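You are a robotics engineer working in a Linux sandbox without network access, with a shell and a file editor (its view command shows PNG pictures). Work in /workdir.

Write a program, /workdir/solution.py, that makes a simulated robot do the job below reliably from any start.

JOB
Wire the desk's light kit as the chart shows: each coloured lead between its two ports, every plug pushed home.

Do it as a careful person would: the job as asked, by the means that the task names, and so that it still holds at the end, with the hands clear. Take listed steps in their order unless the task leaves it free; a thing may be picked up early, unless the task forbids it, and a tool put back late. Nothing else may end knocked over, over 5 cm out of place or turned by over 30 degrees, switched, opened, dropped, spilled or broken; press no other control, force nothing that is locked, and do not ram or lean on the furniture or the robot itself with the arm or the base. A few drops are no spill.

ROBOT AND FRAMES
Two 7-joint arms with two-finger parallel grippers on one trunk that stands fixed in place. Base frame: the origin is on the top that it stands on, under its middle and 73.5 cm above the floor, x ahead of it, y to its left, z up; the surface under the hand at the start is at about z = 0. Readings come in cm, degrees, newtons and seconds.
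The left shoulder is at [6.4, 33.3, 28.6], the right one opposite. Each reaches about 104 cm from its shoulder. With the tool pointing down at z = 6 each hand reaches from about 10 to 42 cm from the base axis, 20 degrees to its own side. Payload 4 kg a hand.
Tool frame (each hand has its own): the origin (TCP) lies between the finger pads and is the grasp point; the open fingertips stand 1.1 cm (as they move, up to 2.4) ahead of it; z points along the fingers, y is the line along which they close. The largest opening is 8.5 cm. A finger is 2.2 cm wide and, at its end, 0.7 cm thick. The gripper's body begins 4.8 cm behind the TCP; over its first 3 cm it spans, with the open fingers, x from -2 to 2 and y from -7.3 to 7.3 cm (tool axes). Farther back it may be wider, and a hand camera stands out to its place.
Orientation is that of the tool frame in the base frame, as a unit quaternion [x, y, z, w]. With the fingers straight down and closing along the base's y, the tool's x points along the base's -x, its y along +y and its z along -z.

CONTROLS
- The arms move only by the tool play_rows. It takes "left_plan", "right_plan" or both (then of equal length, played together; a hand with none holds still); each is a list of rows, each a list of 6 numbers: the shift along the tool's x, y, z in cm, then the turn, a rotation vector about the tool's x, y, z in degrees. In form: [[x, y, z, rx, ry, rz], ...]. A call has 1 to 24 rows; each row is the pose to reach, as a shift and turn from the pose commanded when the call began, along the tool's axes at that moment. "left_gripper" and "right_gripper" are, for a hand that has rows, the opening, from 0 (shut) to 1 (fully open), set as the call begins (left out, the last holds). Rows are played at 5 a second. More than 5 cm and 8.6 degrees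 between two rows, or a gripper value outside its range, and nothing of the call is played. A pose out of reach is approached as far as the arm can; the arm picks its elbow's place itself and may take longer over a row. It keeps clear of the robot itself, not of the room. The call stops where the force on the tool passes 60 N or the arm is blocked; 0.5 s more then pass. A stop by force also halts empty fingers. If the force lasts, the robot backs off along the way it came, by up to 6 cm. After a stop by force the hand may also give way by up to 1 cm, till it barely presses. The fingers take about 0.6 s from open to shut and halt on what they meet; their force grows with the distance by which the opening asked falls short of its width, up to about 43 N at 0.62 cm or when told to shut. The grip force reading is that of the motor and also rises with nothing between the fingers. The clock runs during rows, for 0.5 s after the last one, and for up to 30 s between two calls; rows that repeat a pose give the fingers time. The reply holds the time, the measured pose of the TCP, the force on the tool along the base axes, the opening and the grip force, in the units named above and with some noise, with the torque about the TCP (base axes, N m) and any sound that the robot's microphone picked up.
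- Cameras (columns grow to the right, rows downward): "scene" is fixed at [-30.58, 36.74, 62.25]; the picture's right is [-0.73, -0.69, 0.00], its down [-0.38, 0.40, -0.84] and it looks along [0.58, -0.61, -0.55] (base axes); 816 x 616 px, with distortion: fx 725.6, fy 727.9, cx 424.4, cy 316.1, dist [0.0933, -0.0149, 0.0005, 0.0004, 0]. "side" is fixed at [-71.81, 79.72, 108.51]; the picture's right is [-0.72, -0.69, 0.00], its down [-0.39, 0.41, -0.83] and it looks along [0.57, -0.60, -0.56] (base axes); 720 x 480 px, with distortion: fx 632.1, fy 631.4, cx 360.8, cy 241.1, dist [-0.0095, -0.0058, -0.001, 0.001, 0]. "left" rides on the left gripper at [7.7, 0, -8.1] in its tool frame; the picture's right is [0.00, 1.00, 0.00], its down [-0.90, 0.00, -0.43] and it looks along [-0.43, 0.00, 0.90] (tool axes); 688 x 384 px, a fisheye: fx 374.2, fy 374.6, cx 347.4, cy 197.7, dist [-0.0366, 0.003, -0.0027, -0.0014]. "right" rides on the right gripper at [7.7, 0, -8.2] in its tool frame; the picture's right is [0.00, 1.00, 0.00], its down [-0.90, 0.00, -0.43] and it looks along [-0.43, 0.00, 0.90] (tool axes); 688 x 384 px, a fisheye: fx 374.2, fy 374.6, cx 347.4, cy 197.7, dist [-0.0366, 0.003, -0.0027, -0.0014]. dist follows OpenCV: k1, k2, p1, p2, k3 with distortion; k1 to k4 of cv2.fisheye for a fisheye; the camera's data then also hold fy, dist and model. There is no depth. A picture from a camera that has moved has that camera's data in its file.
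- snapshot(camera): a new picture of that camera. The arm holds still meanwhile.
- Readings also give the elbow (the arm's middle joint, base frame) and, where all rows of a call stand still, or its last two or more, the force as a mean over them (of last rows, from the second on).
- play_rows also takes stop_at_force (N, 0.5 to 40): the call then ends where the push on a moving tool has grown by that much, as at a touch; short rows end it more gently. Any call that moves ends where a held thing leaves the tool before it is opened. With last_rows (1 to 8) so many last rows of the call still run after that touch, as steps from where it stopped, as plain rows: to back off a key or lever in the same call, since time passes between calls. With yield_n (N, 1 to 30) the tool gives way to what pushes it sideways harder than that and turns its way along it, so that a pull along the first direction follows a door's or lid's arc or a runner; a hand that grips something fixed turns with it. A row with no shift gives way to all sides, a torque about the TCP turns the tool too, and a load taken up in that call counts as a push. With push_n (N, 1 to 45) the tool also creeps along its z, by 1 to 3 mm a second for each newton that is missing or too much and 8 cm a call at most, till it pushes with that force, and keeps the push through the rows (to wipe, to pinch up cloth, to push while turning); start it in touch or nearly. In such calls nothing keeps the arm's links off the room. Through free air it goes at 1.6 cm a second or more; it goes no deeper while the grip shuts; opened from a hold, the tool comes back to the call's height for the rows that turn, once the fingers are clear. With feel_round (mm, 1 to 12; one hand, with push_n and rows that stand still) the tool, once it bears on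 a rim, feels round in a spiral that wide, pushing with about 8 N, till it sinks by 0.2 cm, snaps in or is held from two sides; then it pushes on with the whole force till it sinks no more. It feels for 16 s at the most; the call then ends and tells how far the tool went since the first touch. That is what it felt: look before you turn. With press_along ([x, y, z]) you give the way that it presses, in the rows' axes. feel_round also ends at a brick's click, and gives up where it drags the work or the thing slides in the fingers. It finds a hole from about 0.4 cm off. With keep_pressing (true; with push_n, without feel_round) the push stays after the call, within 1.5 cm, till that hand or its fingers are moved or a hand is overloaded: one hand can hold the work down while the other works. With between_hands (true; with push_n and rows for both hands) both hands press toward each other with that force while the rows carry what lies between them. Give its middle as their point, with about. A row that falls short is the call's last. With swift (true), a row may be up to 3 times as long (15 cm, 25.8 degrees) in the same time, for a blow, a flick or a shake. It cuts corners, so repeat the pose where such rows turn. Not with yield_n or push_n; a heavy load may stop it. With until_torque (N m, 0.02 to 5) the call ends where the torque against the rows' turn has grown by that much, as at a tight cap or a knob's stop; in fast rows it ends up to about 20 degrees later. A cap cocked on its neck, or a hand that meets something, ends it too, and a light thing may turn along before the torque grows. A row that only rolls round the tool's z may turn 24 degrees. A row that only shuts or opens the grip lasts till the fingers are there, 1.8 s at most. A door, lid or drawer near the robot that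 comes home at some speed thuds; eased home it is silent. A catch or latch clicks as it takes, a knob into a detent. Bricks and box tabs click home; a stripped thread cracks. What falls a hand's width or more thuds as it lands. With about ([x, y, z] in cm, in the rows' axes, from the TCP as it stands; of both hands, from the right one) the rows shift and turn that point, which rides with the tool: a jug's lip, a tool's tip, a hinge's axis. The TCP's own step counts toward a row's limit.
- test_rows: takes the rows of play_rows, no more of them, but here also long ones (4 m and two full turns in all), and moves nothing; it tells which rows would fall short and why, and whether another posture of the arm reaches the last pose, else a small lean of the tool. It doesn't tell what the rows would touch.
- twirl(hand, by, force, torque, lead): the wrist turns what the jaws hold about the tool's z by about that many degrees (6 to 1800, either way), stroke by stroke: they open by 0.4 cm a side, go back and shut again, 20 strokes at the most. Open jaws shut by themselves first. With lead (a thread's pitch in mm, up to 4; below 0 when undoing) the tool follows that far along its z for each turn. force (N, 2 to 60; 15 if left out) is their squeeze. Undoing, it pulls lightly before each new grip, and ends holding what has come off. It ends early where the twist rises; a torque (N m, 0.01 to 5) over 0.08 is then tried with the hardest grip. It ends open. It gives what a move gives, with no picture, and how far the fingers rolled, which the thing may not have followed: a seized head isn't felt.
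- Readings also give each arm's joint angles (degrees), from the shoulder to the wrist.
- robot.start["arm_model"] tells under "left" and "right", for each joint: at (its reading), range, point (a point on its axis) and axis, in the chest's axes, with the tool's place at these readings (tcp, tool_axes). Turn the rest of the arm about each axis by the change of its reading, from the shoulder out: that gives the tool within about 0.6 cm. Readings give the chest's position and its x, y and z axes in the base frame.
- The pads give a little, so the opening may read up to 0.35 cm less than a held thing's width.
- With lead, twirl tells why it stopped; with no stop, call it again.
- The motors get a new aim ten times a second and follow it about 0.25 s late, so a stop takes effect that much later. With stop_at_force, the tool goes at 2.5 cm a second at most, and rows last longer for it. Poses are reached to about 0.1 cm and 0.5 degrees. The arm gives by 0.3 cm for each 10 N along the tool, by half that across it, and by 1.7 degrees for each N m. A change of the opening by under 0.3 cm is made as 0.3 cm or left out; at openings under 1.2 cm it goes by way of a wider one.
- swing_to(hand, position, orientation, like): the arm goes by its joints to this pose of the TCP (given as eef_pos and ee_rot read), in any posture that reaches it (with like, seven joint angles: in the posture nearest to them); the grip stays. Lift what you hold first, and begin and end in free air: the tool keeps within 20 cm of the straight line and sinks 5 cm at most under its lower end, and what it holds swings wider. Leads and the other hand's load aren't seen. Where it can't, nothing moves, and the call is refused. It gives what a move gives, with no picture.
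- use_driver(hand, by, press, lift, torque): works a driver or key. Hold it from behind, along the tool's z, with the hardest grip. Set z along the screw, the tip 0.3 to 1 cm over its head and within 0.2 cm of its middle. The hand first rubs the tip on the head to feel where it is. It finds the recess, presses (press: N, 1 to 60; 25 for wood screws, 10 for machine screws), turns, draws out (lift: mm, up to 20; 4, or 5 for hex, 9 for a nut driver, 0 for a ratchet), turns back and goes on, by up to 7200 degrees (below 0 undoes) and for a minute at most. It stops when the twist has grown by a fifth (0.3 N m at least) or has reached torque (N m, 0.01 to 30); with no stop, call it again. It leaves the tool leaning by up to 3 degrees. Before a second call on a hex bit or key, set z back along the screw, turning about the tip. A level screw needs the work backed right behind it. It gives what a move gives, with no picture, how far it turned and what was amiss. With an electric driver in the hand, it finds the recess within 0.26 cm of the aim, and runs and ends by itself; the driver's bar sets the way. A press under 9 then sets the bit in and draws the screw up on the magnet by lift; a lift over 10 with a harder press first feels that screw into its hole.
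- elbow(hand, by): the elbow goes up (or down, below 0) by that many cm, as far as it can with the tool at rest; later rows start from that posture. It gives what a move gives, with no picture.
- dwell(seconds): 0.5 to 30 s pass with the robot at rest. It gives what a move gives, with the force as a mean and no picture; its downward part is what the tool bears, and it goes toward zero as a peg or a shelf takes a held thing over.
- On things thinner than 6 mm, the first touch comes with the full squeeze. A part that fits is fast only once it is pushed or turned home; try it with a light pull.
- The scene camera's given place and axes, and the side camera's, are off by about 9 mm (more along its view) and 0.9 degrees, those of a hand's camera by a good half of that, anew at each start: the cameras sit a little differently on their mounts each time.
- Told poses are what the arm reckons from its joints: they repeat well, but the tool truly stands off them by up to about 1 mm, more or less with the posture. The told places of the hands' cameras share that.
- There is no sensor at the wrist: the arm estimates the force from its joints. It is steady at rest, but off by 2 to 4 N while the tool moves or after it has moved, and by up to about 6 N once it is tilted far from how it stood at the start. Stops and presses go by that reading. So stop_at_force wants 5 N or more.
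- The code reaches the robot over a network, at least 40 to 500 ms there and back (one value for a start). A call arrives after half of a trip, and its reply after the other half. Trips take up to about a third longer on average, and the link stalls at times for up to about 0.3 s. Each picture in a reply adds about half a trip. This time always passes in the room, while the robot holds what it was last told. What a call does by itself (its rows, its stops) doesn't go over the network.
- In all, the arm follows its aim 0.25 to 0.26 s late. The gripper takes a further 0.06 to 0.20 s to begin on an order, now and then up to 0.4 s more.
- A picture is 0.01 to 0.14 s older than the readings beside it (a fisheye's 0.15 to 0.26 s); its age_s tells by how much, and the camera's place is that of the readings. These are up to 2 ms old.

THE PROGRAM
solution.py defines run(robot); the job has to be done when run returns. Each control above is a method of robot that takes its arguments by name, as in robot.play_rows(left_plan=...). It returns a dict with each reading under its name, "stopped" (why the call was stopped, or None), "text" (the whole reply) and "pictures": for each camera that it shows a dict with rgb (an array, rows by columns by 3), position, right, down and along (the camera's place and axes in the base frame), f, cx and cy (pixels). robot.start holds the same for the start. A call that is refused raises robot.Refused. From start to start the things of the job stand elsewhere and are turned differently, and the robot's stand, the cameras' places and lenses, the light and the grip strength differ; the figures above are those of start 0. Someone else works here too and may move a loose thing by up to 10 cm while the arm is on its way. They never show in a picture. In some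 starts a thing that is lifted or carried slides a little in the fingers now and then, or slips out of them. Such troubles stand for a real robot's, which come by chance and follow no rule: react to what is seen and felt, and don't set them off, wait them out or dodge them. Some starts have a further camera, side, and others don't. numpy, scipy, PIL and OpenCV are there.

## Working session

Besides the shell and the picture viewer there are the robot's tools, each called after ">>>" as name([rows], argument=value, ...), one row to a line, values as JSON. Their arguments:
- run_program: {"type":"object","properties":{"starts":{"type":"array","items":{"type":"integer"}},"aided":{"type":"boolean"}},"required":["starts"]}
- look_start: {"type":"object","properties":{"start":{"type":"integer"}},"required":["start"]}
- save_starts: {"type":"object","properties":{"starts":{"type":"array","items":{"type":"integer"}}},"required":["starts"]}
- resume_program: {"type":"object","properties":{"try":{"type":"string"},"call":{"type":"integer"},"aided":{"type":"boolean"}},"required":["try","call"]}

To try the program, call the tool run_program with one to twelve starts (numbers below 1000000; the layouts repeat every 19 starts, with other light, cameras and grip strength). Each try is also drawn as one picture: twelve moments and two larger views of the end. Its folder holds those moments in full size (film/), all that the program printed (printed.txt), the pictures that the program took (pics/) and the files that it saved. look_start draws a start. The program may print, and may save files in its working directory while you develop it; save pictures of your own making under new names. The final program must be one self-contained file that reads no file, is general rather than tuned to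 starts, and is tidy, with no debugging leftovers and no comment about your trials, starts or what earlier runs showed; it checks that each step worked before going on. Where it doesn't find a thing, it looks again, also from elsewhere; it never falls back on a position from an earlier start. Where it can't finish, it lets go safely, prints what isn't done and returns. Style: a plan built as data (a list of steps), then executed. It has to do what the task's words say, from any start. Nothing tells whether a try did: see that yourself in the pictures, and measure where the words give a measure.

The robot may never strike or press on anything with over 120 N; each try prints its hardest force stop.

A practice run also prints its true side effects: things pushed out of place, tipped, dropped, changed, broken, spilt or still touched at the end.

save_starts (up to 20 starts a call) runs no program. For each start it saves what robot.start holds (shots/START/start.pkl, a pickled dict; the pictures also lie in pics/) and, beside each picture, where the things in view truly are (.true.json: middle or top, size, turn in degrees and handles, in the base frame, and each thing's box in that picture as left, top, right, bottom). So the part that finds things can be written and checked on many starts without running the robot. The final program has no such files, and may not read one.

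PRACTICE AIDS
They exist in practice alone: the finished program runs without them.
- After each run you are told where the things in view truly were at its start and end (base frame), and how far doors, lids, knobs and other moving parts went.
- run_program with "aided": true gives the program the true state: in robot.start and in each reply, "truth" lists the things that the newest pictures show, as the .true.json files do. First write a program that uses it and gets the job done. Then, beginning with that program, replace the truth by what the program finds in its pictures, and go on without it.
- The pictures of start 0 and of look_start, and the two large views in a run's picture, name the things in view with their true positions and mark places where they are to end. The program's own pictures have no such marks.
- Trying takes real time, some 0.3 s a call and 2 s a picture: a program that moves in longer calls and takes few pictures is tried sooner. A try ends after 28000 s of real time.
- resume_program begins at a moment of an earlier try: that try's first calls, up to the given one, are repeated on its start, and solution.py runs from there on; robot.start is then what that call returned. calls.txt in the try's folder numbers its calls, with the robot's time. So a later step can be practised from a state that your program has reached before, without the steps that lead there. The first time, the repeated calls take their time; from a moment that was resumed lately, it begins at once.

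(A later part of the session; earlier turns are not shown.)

```bash
cd /workdir && ls && ls src && wc -l src/* && cat src/a_head.py src/b_arm.py
```

```text
ba0.py
camlib.py
dev.py
kin.py
lay.py
laydraw.py
log.txt
mo.py
mont.py
pics
pr.py
runs
sh.py
shots
solution.py
src
start0
t1.py
t10.py
t11.py
t12.py
t2.py
t3.py
t4.py
t5.py
t6.py
t7.py
t8.py
t9.py
v
a_head.py
b_arm.py
c_view.py
e_board.py
f_leads.py
g_plan.py
x_collect.py
x_exp1.py
   26 src/a_head.py
  218 src/b_arm.py
  106 src/c_view.py
   94 src/e_board.py
  238 src/f_leads.py
  330 src/g_plan.py
   35 src/x_collect.py
   58 src/x_exp1.py
 1105 total
from collections import Counter
from dataclasses import dataclass, field, replace
from functools import cache, cached_property

import numpy as np
import cv2
from scipy import ndimage
from scipy.optimize import least_squares
from scipy.spatial.transform import Rotation as Rot

UP = np.array([0.0, 0.0, 1.0])


def unit(v):
    v = np.asarray(v, float)
    return v / np.maximum(np.linalg.norm(v, axis=-1, keepdims=True), 1e-9)


def turn(yaw=0.0, pitch=0.0, roll=0.0):
    """Frame whose x points along yaw, nose raised by pitch, rolled about that x (degrees)."""
    return Rot.from_euler("ZYX", [yaw, -pitch, roll], degrees=True).as_matrix()


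def tool_down(yaw=0.0, lean=0.0, roll=0.0):
    """Tool axes with the fingers down, the camera facing along yaw, the tips leaning forward."""
    return turn(yaw, 0, roll) @ turn(0, lean) @ np.diag([-1.0, 1.0, -1.0])


# ---------------------------------------------------------------- the arms

# Balls (x, y, z, radius) that wrap the hand and wrist, in the tool frame, and the mast, in the base frame.
HAND_BALLS = np.array([[0, 0, -1, 1.7], [0, 3.2, -5.5, 2.2], [0, -3.2, -5.5, 2.2], [0, 0, -10.5, 4.0],
                       [7.9, 0, -9.0, 2.4], [-6.5, 0, -11, 2.2], [6, 2.4, -17, 2.8], [6, -2.4, -17, 2.8],
                       [0, 0, -17, 4.0], [0, 0, -24, 4.0], [0, 0, -31, 4.8]])
MAST_BALLS = np.array([[0, 0, 3, 4.8], [0, 0, 7.5, 4.5], [4, 0, 10, 3.3], [-5, 0, 10, 4]]
                      + [[(12 - z) * 0.18, 0, z, 2.4] for z in range(15, 80, 5)] + [[-12, 0, 88, 9]])


def gaps(a, b):
    """Smallest gap between two batches of balls."""
    d = np.linalg.norm(a[..., :, None, :3] - b[..., None, :, :3], axis=-1)
    return (d - a[..., :, None, 3] - b[..., None, :, 3]).min((-1, -2))


class Chain:
    """Kinematics of one arm, for batches of joint angles in degrees."""

    def __init__(self, start, side):
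        model = start["arm_model"][side]
        origin, axes = np.array(start["chest position"]), np.array(start["chest axes"]).T
        self.at = np.array(model["at"])
        self.low, self.high = np.array(model["range"]).T
        self.points = np.array(model["point"]) @ axes.T + origin
        self.axes = unit(np.array(model["axis"]) @ axes.T)
        self.tcp = axes @ model["tcp"] + origin
        self.tool = axes @ np.array(model["tool_axes"]).T
        self.wrist = np.linalg.norm(self.tcp - self.points[5])
        self.skew = np.array([np.cross(np.eye(3), a) for a in self.axes])
        self.skew2 = self.skew @ self.skew

    def forward(self, q):
        angle = np.radians(q - self.at)[:, :, None, None]
        steps = np.eye(3) + np.sin(angle) * self.skew + (1 - np.cos(angle)) * self.skew2
        R, shift = np.tile(np.eye(3), (len(q), 1, 1)), 0.0
        points, axes = np.empty((2, len(q), 7, 3))
        for i in range(7):
            points[:, i], axes[:, i] = R @ self.points[i] + shift, R @ self.axes[i]
            R = R @ steps[:, i]
            shift = points[:, i] - R @ self.points[i]
        return R @ self.tcp + shift, R @ self.tool, points, axes

    def solve(self, q, p, R, rounds):
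        """Damped least squares towards the poses; joints near their ends are eased away from them."""
        for k in range(rounds + 1):
            here, facing, points, axes = self.forward(q)
            twist = Rot.from_matrix(R @ facing.transpose(0, 2, 1)).as_rotvec()
            error = np.c_[p - here, 20 * twist]
            if k == rounds:
                return q, np.linalg.norm(error, axis=1)
            Jt = np.concatenate([np.cross(axes, here[:, None] - points), 20 * axes], 2)
            J = Jt.transpose(0, 2, 1)
            ease = np.maximum(0, self.low + 20 - q) - np.maximum(0, q - self.high + 20)
            ease = np.radians(ease) * [0.4, 0.4, 0.4, 0, 0.4, 0.4, 0.4] * (k < rounds - 2)
            rest = error[..., None] - J @ ease[..., None]
            step = (Jt @ np.linalg.solve(J @ Jt + 0.5 * np.eye(6), rest))[..., 0] + ease
            step /= np.maximum(1, np.abs(step).max(1) / 0.4)[:, None]
            q = np.clip(q + np.degrees(step), self.low, self.high)

    def balls(self, q):
        """Balls round the hand, the forearm and the upper arm with its column."""
        p, R, points, _ = self.forward(q)

        def wrap(centres, radii):
            return np.concatenate([centres, np.broadcast_to(radii, centres.shape[:2])[..., None]], 2)

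        def line(i, j, ts):
            return points[:, None, i] + np.array(ts)[:, None] * (points[:, None, j] - points[:, None, i])

        hand = wrap(p[:, None] + HAND_BALLS[:, :3] @ R.transpose(0, 2, 1), HAND_BALLS[:, 3])
        forearm = wrap(line(3, 5, [0.2, 0.4, 0.6, 0.8]), 4.4)
        upper = wrap(line(1, 3, np.linspace(0, 1, 7)), np.array([6, 5.5, 5, 4.5, 5, 5.5, 6]))
        column = wrap(line(0, 1, [-1, -0.5, 0, 0.5]), 4.8)
        return hand, forearm, upper, column

    def strain(self, q, others):
        """How awkward the postures are (0 is easy, 100 and more impossible) among the other balls."""
        hand, forearm, upper, column = self.balls(q)
        room = np.minimum(gaps(np.concatenate([hand, forearm, upper], 1), others),
                          gaps(hand, np.concatenate([upper[:, :4], column], 1)))
        spare = np.minimum(q - self.low, self.high - q) * [1, 1, 1, 3, 1, 1, 1]
        elbow = upper[:, -1, 2]
        return (np.maximum(0, 1 - spare / 25) ** 2).sum(1) * 12 + np.maximum(0, 4 - room) ** 2 * 0.8 \
            + np.maximum(0, 62 - elbow) ** 2 * 0.01 + np.maximum(0, 10 - q[:, 5]) * 0.1 \
            + 100 * ((room < 0.3) | (elbow < 32) | (spare.min(1) < 1.5))

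    def seeds(self, p):
        """Elbow-up guesses for a tool near p: the elbow to either side, the wrist rolled either way."""
        bearing = np.degrees(np.arctan2(p[1] - self.points[0, 1], p[0] - self.points[0, 0]))
        sense = np.sign(self.axes[0, 2])
        return np.array([[sense * (bearing + side), 25, -sense * side * 1.2, 100, 0, 60, roll]
                         for side in (-60, -25, 25, 60) for roll in (-100, 0, 100)], float)

    def postures(self, paths, others):
        """For paths of poses: the easiest joint angles to start each with, and the strain on its way."""
        p, R = (np.array([[pose[part] for pose in path] for path in paths]) for part in (0, 1))
        q = np.array([self.seeds(start) for start in p[:, 0]])
        count = q.shape[1]
        p, R, q = np.repeat(p, count, 0), np.repeat(R, count, 0), q.reshape(-1, 7)
        strains = []
        for k in range(p.shape[1]):
            q, miss = self.solve(q, p[:, k], R[:, k], 10 if k else 30)
            first = first if k else q
            strains.append(self.strain(q, others) + 100 * (miss > 0.1))
        strain = (np.max(strains, 0) + np.mean(strains, 0)).reshape(-1, count)
        return first.reshape(-1, count, 7)[np.arange(len(paths)), strain.argmin(1)], strain.min(1)

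    def in_reach(self, p, R):
        """A quick test of poses, by the distance from the shoulder to the wrist."""
        span = np.linalg.norm(p - R[..., 2] * self.wrist - self.points[1], axis=-1)
        return (span > 25.2) & (span < 72.8)


class Hand:
    """One arm of the robot: keeps its last readings and the pose that it was told to hold."""

    def __init__(self, robot, side):
        self.robot, self.side, self.chain = robot, side, Chain(robot.start, side)
        self.outward = 1 if side == "left" else -1
        self.mount, self.board = np.zeros(6), None
        self.note(robot.start)
        self.aim = self.pose
        self.rest = self.chain.points[0] * [1, 1, 0] + [20, 22 * self.outward, 36], tool_down(180)
        self.rest_joints = self.chain.postures([[self.rest]], MAST_BALLS)[0][0]
        self.rest_balls = np.vstack([balls[0] for balls in self.chain.balls(self.rest_joints[None])])
        self.obstacles = MAST_BALLS

    def note(self, reply):
        read = {k[len(self.side) + 1:]: v for k, v in reply.items() if k.startswith(self.side + "_")}
        self.pose = np.array(read["eef_pos"], float), Rot.from_quat(read["ee_rot"]).as_matrix()
        self.joints = np.array(read["joint angles"], float)
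        self.width = read["width"]
        self.reply = reply

    def look(self):
        picture = self.robot.snapshot(camera=self.side)["pictures"][self.side]
        dump(self, picture)
        return View(picture, self.pose, self.width, self.mount)

    def row(self, p, R):
        at, facing = self.aim
        return np.r_[facing.T @ (p - at), Rot.from_matrix(facing.T @ R).as_rotvec(degrees=True)].tolist()

    def play(self, poses, grip=None, **options):
        """Plays up to 24 poses as rows. True if nothing stopped them."""
        options[self.side + "_plan"] = [self.row(*pose) for pose in poses]
        if grip is not None:
            options[self.side + "_gripper"] = float(np.clip(grip / 8.5, 0, 1))
        self.note(self.robot.play_rows(**options))
        log('      play', self.side, len(poses), grip, poses[-1][0], self.pose[0], 'F', self.reply[self.side + '_ft_force'], 'w', self.width, self.reply.get('heard'), (self.reply['stopped'] or '')[:150], self.reply['clock'])
        whole = not self.reply["stopped"] and "fell short" not in self.reply["text"]
        self.aim = poses[-1] if whole else self.pose
        return whole

    def move(self, *corners, step=4.0, settle=1, grip=None, **options):
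        """Goes in straight lines through the corner poses. True if it arrived."""
        poses = spread([self.aim, *corners], step, 8.0)
        poses += poses[-1:] * settle
        return all(self.play(poses[i:i + 24], grip, **options) for i in range(0, len(poses), 24))

    def grip(self, opening):
        self.play([self.aim] * 3, opening)

    def rise(self, height):
        """Goes straight up to this height, if it is lower."""
        p, R = self.aim
        return p[2] > height - 0.5 or self.move((p + UP * (height - p[2]), R), settle=0)

    def can_follow(self, *corners):
        poses = spread([self.aim, *corners], 60.0, 60.0)
        answer = self.robot.test_rows(**{self.side + "_plan": [self.row(*pose) for pose in poses]})
        log('      test', answer['text'][:300]) if "fall short" in answer["text"] else 0
        return "fall short" not in answer["text"]

    def swing_is_clear(self, start, end):
        """Whether the hand stays over the things on the desk, and before its charts, between two postures."""
        x, _, z, radius = self.chain.balls(np.linspace(start, end, 25))[0].reshape(-1, 4).T
        return np.all(z - radius > np.where(x + radius > (self.board.x + 10.5 if self.board else 38), 29, 9.5))

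    def travel(self, p, R, like=None):
        """Goes through free air to a pose, in an easy posture or the one given. True if it arrived."""
        if like is None:
            (like,), (strain,) = self.chain.postures([[(p, R)]], self.obstacles)
            if strain >= 100:
                return False
        for height in (0, 22, 30, 38):
            ends = np.array([self.aim[0], p])
            ends[:, 2] = np.maximum(ends[:, 2], height)
            q, miss = self.chain.solve(np.array([self.joints, like]), ends, np.array([self.aim[1], R]), 12)
            if miss.max() < 0.3 and self.swing_is_clear(*q) and self.rise(height) and self.swing(ends[1], R, q[1]):
                return ends[1, 2] == p[2] or self.move((p, R))
        return self.can_follow((p, R)) and self.move((p, R))

    def swing(self, p, R, like):
        try:
            self.note(self.robot.swing_to(hand=self.side, position=p.tolist(), like=like.tolist(),
                                          orientation=Rot.from_matrix(R).as_quat().tolist()))
        except self.robot.Refused as refusal:
            log('      refused', refusal)
            return False
        log('      swing', self.side, p, self.pose[0] - p, like.round(), self.joints.round(), self.reply['stopped'], self.reply['clock'])
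        arrived = np.linalg.norm(self.pose[0] - p) < 0.5
        self.aim = (p, R) if arrived else self.pose
        return arrived


def spread(corners, step, angle):
    """Poses along straight lines through the corners, at most step cm and angle degrees apart."""
    poses = []
    for (p0, R0), (p1, R1) in zip(corners, corners[1:]):
        twist = Rot.from_matrix(R0.T @ R1).as_rotvec(degrees=True)
        n = int(max(np.linalg.norm(np.subtract(p1, p0)) / step, np.linalg.norm(twist) / angle)) + 1
        poses += [(p0 + np.subtract(p1, p0) * t, R0 @ Rot.from_rotvec(twist * t, degrees=True).as_matrix())
                  for t in np.arange(1, n + 1) / n]
    return poses
```

```bash
cd /workdir && cat src/c_view.py src/e_board.py
```

```text
# ---------------------------------------------------------------- pictures

def fingertip(width):
    """How far the fingertips stand ahead of the TCP at this opening."""
    return np.sqrt(5.75 ** 2 - (width / 2 - 0.57) ** 2) - 3.32


def finger_boxes(width):
    """Low and high corners of boxes round the finger on the tool's +y side, from its pad to the gripper's body."""
    side, tip = width / 2, fingertip(width)
    return np.array([[[-1.1, side, tip - 3.8], [1.1, side + 0.8, tip]],
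                     [[-0.8, side + 0.7, tip - 4.6], [0.8, side + 1.5, tip - 0.9]],
                     [[-1.95, side + 0.1, -7.5], [1.95, side + 1.4, tip - 3.85]],
                     [[-1.35, side + 0.1, -7.5], [1.35, side + 3.2, tip - 4.5]],
                     [[-1.35, 1.0, -7.5], [1.35, side * 0.6 + 4.6, tip - 5.6]],
                     [[-2.0, 1.0, -12.0], [2.0, 7.3, -4.8]]])


def corners(low, high):
    return np.array([[x, y, z] for x in (low[0], high[0]) for y in (low[1], high[1]) for z in (low[2], high[2])])


def fill(image, pixels, value):
    """Paints the convex hull of the pixel positions."""
    hull = cv2.convexHull(np.clip(np.round(pixels * 16), -1e5, 1e5).astype(np.int32))
    cv2.fillConvexPoly(image, hull, value, shift=4)


class View:
    """A hand camera's picture, with the tool pose that it was taken from and the camera's mount error."""

    def __init__(self, picture, tool, width, mount):
        self.picture, self.tool, self.width = picture, tool, width
        self.rgb = picture["rgb"].astype(np.float32)
        told = np.array([picture["right"], picture["down"], picture["along"]], float).T
        self.told = np.array(picture["position"], float), Rot.from_matrix(told).as_matrix()
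        self.focal = np.array([picture["f"], picture["fy"]])
        self.middle = np.array([picture["cx"], picture["cy"]])
        self.remount(mount)

    def remount(self, mount):
        p, R = self.told
        self.p, self.R = p + R @ mount[:3], R @ Rot.from_rotvec(mount[3:], degrees=True).as_matrix()

    def stretch(self, angle):
        return np.polyval([*self.picture["dist"][::-1], 1.0], angle * angle)

    def pixels(self, points):
        q = (np.asarray(points, float) - self.p) @ self.R
        r = np.maximum(np.hypot(q[..., 0], q[..., 1]), 1e-9)
        angle = np.minimum(np.arctan2(r, q[..., 2]), 1.3)
        return self.middle + self.focal * q[..., :2] * (angle * self.stretch(angle) / r)[..., None]

    def at(self, image, points, outside=0.0):
        """Values of an image of this picture's size at a 2-d array of points in the room."""
        return cv2.remap(image, self.pixels(points).astype(np.float32), None, cv2.INTER_LINEAR,
                         borderMode=cv2.BORDER_CONSTANT, borderValue=(outside,) * 3)

    @cached_property
    def open_sight(self):
        """1 where the gripper does not hide the room."""
        image = np.ones(self.rgb.shape[:2], np.float32)
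        for low, high in finger_boxes(self.width):
            for mirror in ([1, 1, 1], [1, -1, 1]):
                points = corners(np.maximum(low, [-9, 0, -7]), high) * mirror
                fill(image, self.pixels(self.tool[0] + points @ self.tool[1].T), 0.0)
        return cv2.erode(image, np.ones((3, 3)))

    @cached_property
    def shades(self):
        """For each pixel, how much it looks like each kind of plastic, judged against the green mat."""
        rgb = cv2.GaussianBlur(self.rgb, (0, 0), 0.6)
        r, g, b = rgb.transpose(2, 0, 1)
        mat = (g > 1.06 * r) & (g > 1.02 * b) & (g < 1.45 * np.minimum(r, b)) & (g > 60)
        r, g, b = (rgb / (np.median(rgb[mat], 0) if mat.any() else 160)).astype(np.float32).transpose(2, 0, 1)
        found = {"red": (r - g) / (r + g + 0.16) / 0.3,
                 "yellow": np.minimum((g - b) / (g + b + 0.16) / 0.2, (r - b) / (r + b + 0.16) / 0.26),
                 "blue": np.minimum((b - r) / (b + r + 0.16) / 0.28, (b - g) / (b + g + 0.16) / 0.2)}
        found = {name: np.clip(image * 1.7 - 0.7, 0, 1) for name, image in found.items()}
        found["yellow"] *= 1 - found["red"]
        found["coloured"] = np.maximum.reduce(list(found.values()))
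        plain = 1 - cv2.dilate(found["coloured"], np.ones((3, 3)))
        around = cv2.morphologyEx(cv2.GaussianBlur(np.minimum(g, 1.1), (0, 0), 2), cv2.MORPH_CLOSE, np.ones((41, 41)))
        found["dark"] = np.clip((0.82 - np.maximum.reduce([r, g, b]) / (around + 0.01)) / 0.3, 0, 1) * plain
        grey = cv2.GaussianBlur(((r + b) / 2 - g) / (g + 0.03), (0, 0), 0.8)
        found["black"] = np.clip(grey / 0.07 - 0.15, 0, 1) * plain
        return found


def grid(origin, row_axis, rows, column_axis, columns):
    """Points of a plane: origin + rows along one axis + columns along another."""
    return origin + np.multiply.outer(rows, row_axis)[:, None] + np.multiply.outer(columns, column_axis)[None]


def peak(score):
    """Row, column (between cells) and height of the highest point of a score map."""
    i, j = np.unravel_index(np.argmax(score), score.shape)
    if not (0 < i < score.shape[0] - 1 and 0 < j < score.shape[1] - 1):
        return float(i), float(j), -1.0

    def vertex(a, b, c):
        return 0.5 * (a - c) / min(a - 2 * b + c, -1e-9)

    return i + vertex(*score[i - 1:i + 2, j]), j + vertex(*score[i, j - 1:j + 2]), float(score[i, j])


# ---------------------------------------------------------------- the kit's board

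# Each port's place along the board (to the left of DIMMER A) and how it looks.
PORTS = {"PAD": (27.0, "slot"), "POWER USB": (18.25, "framed slot"), "POWER 12 V": (12.25, "ring"),
         "DIMMER IN": (4.5, "hole"), "DIMMER A": (0.0, "hole"), "DIMMER B": (-4.5, "hole"),
         "SPOT": (-11.0, "hole"), "STRIP": (-17.15, "hole")}
PORT_HEIGHT = 3.7


@dataclass
class Board:
    """The board's frame: the origin on the table under DIMMER A, x into the ports, y to the left."""
    x: float
    y: float
    yaw: float

    @cached_property
    def axes(self):
        return turn(self.yaw)

    def world(self, points):
        return np.asarray(points, float) @ self.axes.T + [self.x, self.y, 0]

    def local(self, points):
        return (np.asarray(points, float) - [self.x, self.y, 0]) @ self.axes

    def port(self, name):
        return self.world([0, PORTS[name][0], PORT_HEIGHT])


@cache
def port_template(look, cell, blur):
    half = 1.05 if "slot" in look else 0.7
    z, y = np.meshgrid(*[np.arange(-round(h / cell), round(h / cell) + 1) * cell for h in (0.62, half)],
                       indexing="ij")
    outside = np.maximum(abs(y) - 0.66, abs(z) - 0.3) if "slot" in look else np.hypot(y, z) - 0.34
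    shade = np.exp(-((outside - 0.06) / 0.06) ** 2) if look in ("ring", "framed slot") \
        else np.clip(outside / cell + 0.5, 0, 1)
    return cv2.GaussianBlur(shade.astype(np.float32), (0, 0), blur / cell)


def port_scores(view, look, centre, along, reach, cell):
    """How well a port of this look matches at each cell within reach (up, along) of a point on the port faces."""
    template = port_template(look, cell, round(0.0022 * np.linalg.norm(centre - view.p) + 0.01, 2))
    rows, columns = [np.arange(-n, n + 1) * cell for n in np.array(template.shape) // 2 + np.round(np.divide(reach, cell))]
    patch = view.at(view.rgb.mean(2), grid(centre, UP, rows, along, columns))
    return np.nan_to_num(cv2.matchTemplate(patch, template, cv2.TM_CCOEFF_NORMED), posinf=0, neginf=0)


def find_board(view):
    """The board's rough frame, from the row of ports that matches best anywhere in front of the robot."""
    cell, best = 0.08, (0.45, None)
    for x in np.arange(view.p[0] + 6, view.p[0] + 26, 0.5):
        centre = np.array([x, view.p[1], PORT_HEIGHT])
        scores = {look: cv2.dilate(port_scores(view, look, centre, [0, 1, 0], (1.8, 56), cell), np.ones((7, 9)))
                  for look in {look for _, look in PORTS.values()}}
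        total = np.mean([np.roll(scores[look], -round(y / cell), 1) for y, look in PORTS.values()], 0)
        i, j = np.unravel_index(np.argmax(total), total.shape)
        if total[i, j] > best[0]:
            best = total[i, j], centre + cell * np.array([0, j - total.shape[1] // 2, i - total.shape[0] // 2])
    log('find_board', best)
    return None if best[1] is None else Board(best[1][0], best[1][1], 0.0)


def adjust(views, board):
    """Fits the camera's mount error and the board's frame to the ports in the views. None if they don't agree."""
    x = np.r_[np.zeros(6), board.x, board.y, board.yaw]
    for reach in (2.0, 1.2, 0.6, 0.3):
        sightings, board = [], Board(*x[6:])
        for view in views:
            view.remount(x[:6])
            for name, (_, look) in PORTS.items():
                cell, guess = 0.04, board.port(name)
                scores = port_scores(view, look, guess, board.axes[:, 1], (reach, reach), cell)
                i, j, score = peak(scores)
                place = guess + cell * ((i - len(scores) // 2) * UP + (j - len(scores) // 2) * board.axes[:, 1])
                if score > 0.7 and view.at(view.open_sight, place[None, None]) > 0.99:
                    sightings.append((view, name, view.pixels(place)))
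        if len(sightings) < 12:
            return None

        def misses(x):
            board = Board(*x[6:])
            for view in views:
                view.remount(x[:6])
            return np.concatenate([(v.pixels(board.port(name)) - pixel) / 0.6 for v, name, pixel in sightings]
                                  + [x[:6] / 0.5])

        x = least_squares(misses, least_squares(misses, x, loss="soft_l1").x, loss="cauchy").x
    off = np.linalg.norm(misses(x)[:-6].reshape(-1, 2), axis=1) * 0.6
    log('adjust', len(off), np.median(off), off.max(), x)
    return (x[:6], Board(*x[6:])) if (off < 1.5).sum() >= 12 and np.median(off) < 1.0 else None
```

```bash
cd /workdir && cat src/f_leads.py
```

```text
# ---------------------------------------------------------------- plugs and cords

CORD_LENGTH = 21
SEATED = 1.48  # from a port's face to the middle of a plug that is home
TIP = 2.4  # from a plug's middle to the end of its metal tip, and to the end of its boot


def half_body(colour):
    return np.array([1.3, 0.85, 0.6] if colour == "black" else [1.3, 0.7, 0.7])


@cache
def plug_parts(colour):
    """Corner points of a plug's body, boot and metal tip, and of the room in which its cord may leave."""
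    def ring(x, radius):
        return [[x, radius * np.cos(a), radius * np.sin(a)] for a in np.arange(12) * np.pi / 6]

    core = corners(0.2 - half_body(colour), half_body(colour) - 0.2)
    rounding = unit(grid(np.zeros(3), [1, 0, 0], [-1, 0, 1], [0, 1, 0], [-1, 0, 1])[:, :, None] + np.outer([-1, 0, 1], UP))
    tip = corners([1.2, -0.6, -0.22], [TIP, 0.6, 0.22]) if colour == "black" else ring(1.2, 0.25) + ring(TIP, 0.25)
    return ((core[:, None] + 0.2 * rounding.reshape(-1, 3)).reshape(-1, 3), np.array(ring(-1.3, 0.45) + ring(-TIP, 0.3)),
            np.array(tip), np.array(ring(-2.3, 0.5) + ring(-4.0, 1.2)))


@dataclass(eq=False)
class Plug:
    """A plug's middle and axes (x towards its tip), the port that it sits in, if any, and whether it is home there."""
    colour: str
    centre: np.ndarray
    axes: np.ndarray
    port: str = None
    quality: float = 1.0
    home: bool = False

    @property
    def yaw(self):
        return np.degrees(np.arctan2(self.axes[1, 0], self.axes[0, 0]))

    def world(self, points):
        return self.centre + np.asarray(points, float) @ self.axes.T

    def moved(self, change):
        """The plug shifted along and turned about (degrees) its own axes."""
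        return replace(self, centre=self.world(change[:3]),
                       axes=self.axes @ Rot.from_rotvec(change[3:], degrees=True).as_matrix())


@dataclass
class Lead:
    """A lead's two plugs (none if it was not found) and its cord, as points from the first one's boot on."""
    colour: str
    plugs: list = field(default_factory=list)
    cord: np.ndarray = field(default_factory=lambda: np.zeros((0, 3)))


def evidence(view, board, shade, points):
    """How much the points look like the shade, and how much that counts: not where other things cover them."""
    seen = view.at(view.shades[shade], points)
    weight = view.at(view.open_sight, points) * np.clip(1 - view.at(view.shades["coloured"], points) + seen, 0, 1)
    eye, ray = board.local(view.p), (points - view.p) @ board.axes
    for height, edge in ((0, -0.7), (1.8, -0.7), (6.1, -0.1)):
        crossing = eye + ray * (height - eye[2]) / np.minimum(ray[..., 2:], -1e-3)
        weight *= (crossing[..., 0] < edge) | (abs(crossing[..., 1] - 3) > 30)
    return seen, weight


class Patch:
    """A view's surroundings of a plug, on a plane that is square to the line of sight."""
    CELL, CELLS, FINER = 0.06, 132, 3

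    def __init__(self, view, board, plug):
        self.eye, self.range = view.p, np.linalg.norm(plug.centre - view.p)
        along = unit(plug.centre - view.p)
        right = unit(np.cross(view.R[:, 1], along))
        self.axes = np.array([right, np.cross(along, right), along]).T
        ticks = (np.arange(self.CELLS) - (self.CELLS - 1) / 2) * self.CELL
        points = grid(plug.centre, self.axes[:, 1], ticks, right, ticks)
        self.seen, self.weight = evidence(view, board, plug.colour, points)
        self.dark = view.at(view.shades["dark"], points)

    def draw(self, plug, parts):
        size = self.CELLS * self.FINER
        image = np.zeros((size, size), np.float32)
        for part in parts:
            q = (plug.world(plug_parts(plug.colour)[part]) - self.eye) @ self.axes
            fill(image, q[:, :2] / q[:, 2:] * self.range * self.FINER / self.CELL + (size - 1) / 2, 1.0)
        image = cv2.resize(image, (self.CELLS,) * 2, interpolation=cv2.INTER_AREA)
        return cv2.GaussianBlur(image, (0, 0), 0.7 + self.range / 60)

    def outline(self, plug):
        return self.draw(plug, (0, 1, 2) if plug.colour == "black" else (0, 1))

    def focus(self, plug):
        """The weights, narrowed to the plug and a rim round it."""
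        return self.weight * cv2.dilate(self.outline(plug), np.ones((19, 19))) * (1 - self.draw(plug, (3,)))


def fit_plug(views, board, plug, freedom, rounds=8):
    """Moves the plug till its outline fits the views; freedom is the likely error of each of its six coordinates."""
    patches = [patch for patch in (Patch(view, board, plug) for view in views) if patch.focus(plug).sum() > 200]
    if not patches:
        return replace(plug, quality=0.0)
    free, change = np.flatnonzero(freedom), np.zeros(6)
    steps, stiffness = np.diag([0.06, 0.06, 0.08, 3, 3, 3])[free], np.diag(4.0 / np.array(freedom)[free] ** 2)
    for _ in range(rounds):
        normal, pull = stiffness.copy(), -stiffness @ change[free]
        for patch in patches:
            weight = patch.focus(plug.moved(change)).ravel() * min(1.0, (20 / patch.range) ** 2)
            miss = (patch.seen - patch.outline(plug.moved(change))).ravel()
            slopes = np.array([(patch.outline(plug.moved(change + step)) - patch.outline(plug.moved(change - step))).ravel()
                               for step in steps]) / (2 * steps.sum(1))[:, None]
            normal += slopes * weight @ slopes.T
            pull += slopes * weight @ miss
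        step = np.linalg.solve(normal, pull)
        change[free] += 1.5 * step
        if np.all(abs(step) < 0.15 * steps.sum(1)):
            break
    plug = plug.moved(change)
    wrong = area = dark = body = shown = 0.0
    for patch in patches:
        weight, outline = patch.focus(plug), patch.outline(plug)
        wrong, area = wrong + (weight * (patch.seen - outline) ** 2).sum(), area + (weight * outline).sum()
        weight = weight * patch.draw(plug, (0,))
        dark, body = dark + (weight * patch.dark).sum(), body + weight.sum()
        shown = max(shown, (patch.weight * outline).sum() / (outline.sum() + 1))
    quality = (1 - wrong / (area + 1)) * min(1.0, 0.4 + shown)
    return replace(plug, quality=quality * (min(1.0, 4 * dark / (body + 1)) if plug.colour == "black" else 1))


@cache
def plug_template(colour, yaw, cell):
    """Weights that add up what a plug covers, seen from above, and take off a rim round it."""
    ticks = np.arange(-round(3.3 / cell), round(3.3 / cell) + 1) * cell
    x, y, _ = (grid(np.zeros(3), [1, 0, 0], ticks, [0, 1, 0], ticks) @ turn(yaw)).transpose(2, 0, 1)
    outside = np.minimum(np.maximum(abs(x) - 1.3, abs(y) - half_body(colour)[1]), np.maximum(abs(x + 1.8) - 0.6, abs(y) - 0.33))
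    if colour == "black":
        outside = np.minimum(outside, np.maximum(abs(x - 1.8) - 0.6, abs(y) - 0.6))
    inside, rim = outside < -0.03, (outside > 0.35) & (outside < 0.8) & (x > -TIP)
    return (inside / inside.sum() - rim / rim.sum()).astype(np.float32) / 2


def spot_plugs(views, board, colour, low, high, count):
    """Likely places of loose plugs between two corners of the table, the likeliest first."""
    cell, yaws = 0.15, range(-180, 180, 15)
    points = grid(0.8 * UP, [1, 0, 0], np.arange(low[0], high[0], cell), [0, 1, 0], np.arange(low[1], high[1], cell))
    seen, weight = np.array([evidence(view, board, colour, points) for view in views]).transpose(1, 0, 2, 3)
    weight *= np.array([(np.linalg.norm(points - view.p, axis=2) / 40) ** -3 for view in views]) * 10
    signed = ((2 * seen - 1) * weight).sum(0) / (weight.sum(0) + 0.2)
    scores = np.array([cv2.filter2D(signed, -1, plug_template(colour, yaw, cell)) for yaw in yaws])
    found = []
    while len(found) < count and scores.max() > 0.45:
        k, i, j = np.unravel_index(np.argmax(scores), scores.shape)
        found.append(Plug(colour, points[i, j] * [1, 1, 0] + UP * half_body(colour)[2], turn(yaws[k]), quality=scores[k, i, j]))
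        blank = np.arange(k - 7, k + 8) % len(yaws) if colour == "black" else slice(None)
        scores[blank, max(i - 13, 0):i + 14, max(j - 13, 0):j + 14] = 0
    return found


def trace_cord(views, board, plug, far_plug=None):
    """Follows the cord from the plug's boot in steps of 1 cm. Gives its points and how plainly it was seen."""
    shade = "dark" if plug.colour == "black" else plug.colour
    bends, rises = [a.ravel() for a in np.meshgrid(np.radians(np.arange(-24, 25, 8)), [-0.4, -0.2, 0, 0.2, 0.4])]
    paths, heading = plug.world([[[-TIP, 0, 0]]]), np.radians([plug.yaw + 180])
    gain = plain = np.zeros(1)
    for left in range(CORD_LENGTH - 1, -1, -1):
        parent = np.repeat(np.arange(len(paths)), len(bends))
        bend, rise = np.tile(bends, len(paths)), np.tile(rises, len(paths))
        heading, start = heading[parent] + bend, paths[parent, -1]
        end = start + np.c_[np.cos(heading), np.sin(heading), rise]
        end[:, 2] = np.maximum(end[:, 2], 0.22)
        probes = np.stack([(start + end) / 2, end], 1)
        seen, weight = np.array([evidence(view, board, shade, probes) for view in views]).transpose(1, 0, 2, 3)
        look = (((seen * weight).sum(0) + 0.1) / (weight.sum(0) + 0.2)).mean(1)
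        plain = plain[parent] + look
        gain = gain[parent] + look - 1.2 * bend ** 2 - 0.3 * abs(rise) * (end[:, 2] > 0.22) - 0.02 * end[:, 2]
        rank = gain.copy()
        if far_plug is not None:
            rank -= 1.5 * np.maximum(0, np.linalg.norm(end - far_plug.world([-TIP, 0, 0]), axis=1) - left - 0.7)
        order = np.argsort(-rank)
        _, first = np.unique(np.round(np.c_[end * 4, heading * 5][order]) @ [1e9, 1e6, 1e3, 1], return_index=True)
        keep = order[np.sort(first)[:150]]
        paths = np.concatenate([paths[parent[keep]], end[keep, None]], 1)
        heading, gain, plain = heading[keep], gain[keep], plain[keep]
    return paths[0], plain[0] / CORD_LENGTH


def seated_plug(board, colour, port):
    return Plug(colour, board.port(port) - SEATED * board.axes[:, 0], board.axes, port)


def find_lead(views, board, colour, seated):
    """Looks for the lead's loose plugs and its cord; seated lists its plugs that sit in their ports."""
    rated = []
    if len(seated) < 2:
        for guess in spot_plugs(views, board, colour, (-1, board.y - 48), (board.x + 3, board.y + 50), 8):
            if all(np.linalg.norm((guess.centre - plug.centre)[:2]) > 1.5 for plug in seated):
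                plug = fit_plug(views, board, guess, [1, 1, 0, 0, 0, 20], 5)
                plain = trace_cord(views, board, plug)[1] if plug.quality > 0.72 else 0
                log('   cand', colour, plug.centre, round(plug.yaw), np.array([guess.quality, plug.quality, plain]))
                if plain > 0.5:
                    rated.append((plug.quality + plain / 2, plug))
    plugs = seated + [plug for rating, plug in sorted(rated, key=lambda pair: -pair[0]) if rating > 1.17]
    if not plugs:
        return Lead(colour)
    for second in plugs[1:]:
        if 1.3 < np.linalg.norm(second.centre - plugs[0].centre) < CORD_LENGTH + 2 * TIP + 2:
            cord, plain = trace_cord(views, board, plugs[0], second)
            if second.port or (plain > 0.55 and np.linalg.norm(cord[-1] - second.world([-TIP, 0, 0])) < 3):
                return Lead(colour, [plugs[0], second], cord)
    cord = trace_cord(views, board, plugs[0])[0]
    heading = unit((cord[-1] - cord[-3]) * [1, 1, 0])
    centre = (cord[-1] + (TIP + 0.5) * heading) * [1, 1, 0] + UP * half_body(colour)[2]
    guess = Plug(colour, centre, turn(np.degrees(np.arctan2(heading[1], heading[0]))))
    return Lead(colour, [plugs[0], fit_plug(views, board, guess, [0.7, 0.4, 0, 0, 0, 10])], cord)


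def lies_under(views, lead, other):
    """Whether the other lead covers this one's cord somewhere."""
    mine, theirs = (resample(np.vstack([x.plugs[0].centre, x.cord, x.plugs[1].centre]), 0.15) for x in (lead, other))
    apart = np.linalg.norm(mine[:, None, :2] - theirs[None, :, :2], axis=2)
    i, j = np.unravel_index(np.argmin(apart), apart.shape)
    if apart[i, j] > 0.25 or abs(mine[i, 2] - theirs[j, 2]) > 1:
        return apart[i, j] <= 0.25 and mine[i, 2] < theirs[j, 2]

    def gap(colour, line, k):
        shade = "dark" if colour == "black" else colour
        return sum((1 - view.at(view.shades[shade], line[None, max(k - 6, 0):k + 7])).mean() for view in views)

    return gap(lead.colour, mine, i) > gap(other.colour, theirs, j)


def resample(line, step):
    """Points at even steps along a line of points."""
    length = np.r_[0, np.cumsum(np.linalg.norm(np.diff(line, axis=0), axis=1))]
    at = np.linspace(0, length[-1], int(length[-1] / step) + 2)
    return np.stack([np.interp(at, length, column) for column in line.T], 1)
```

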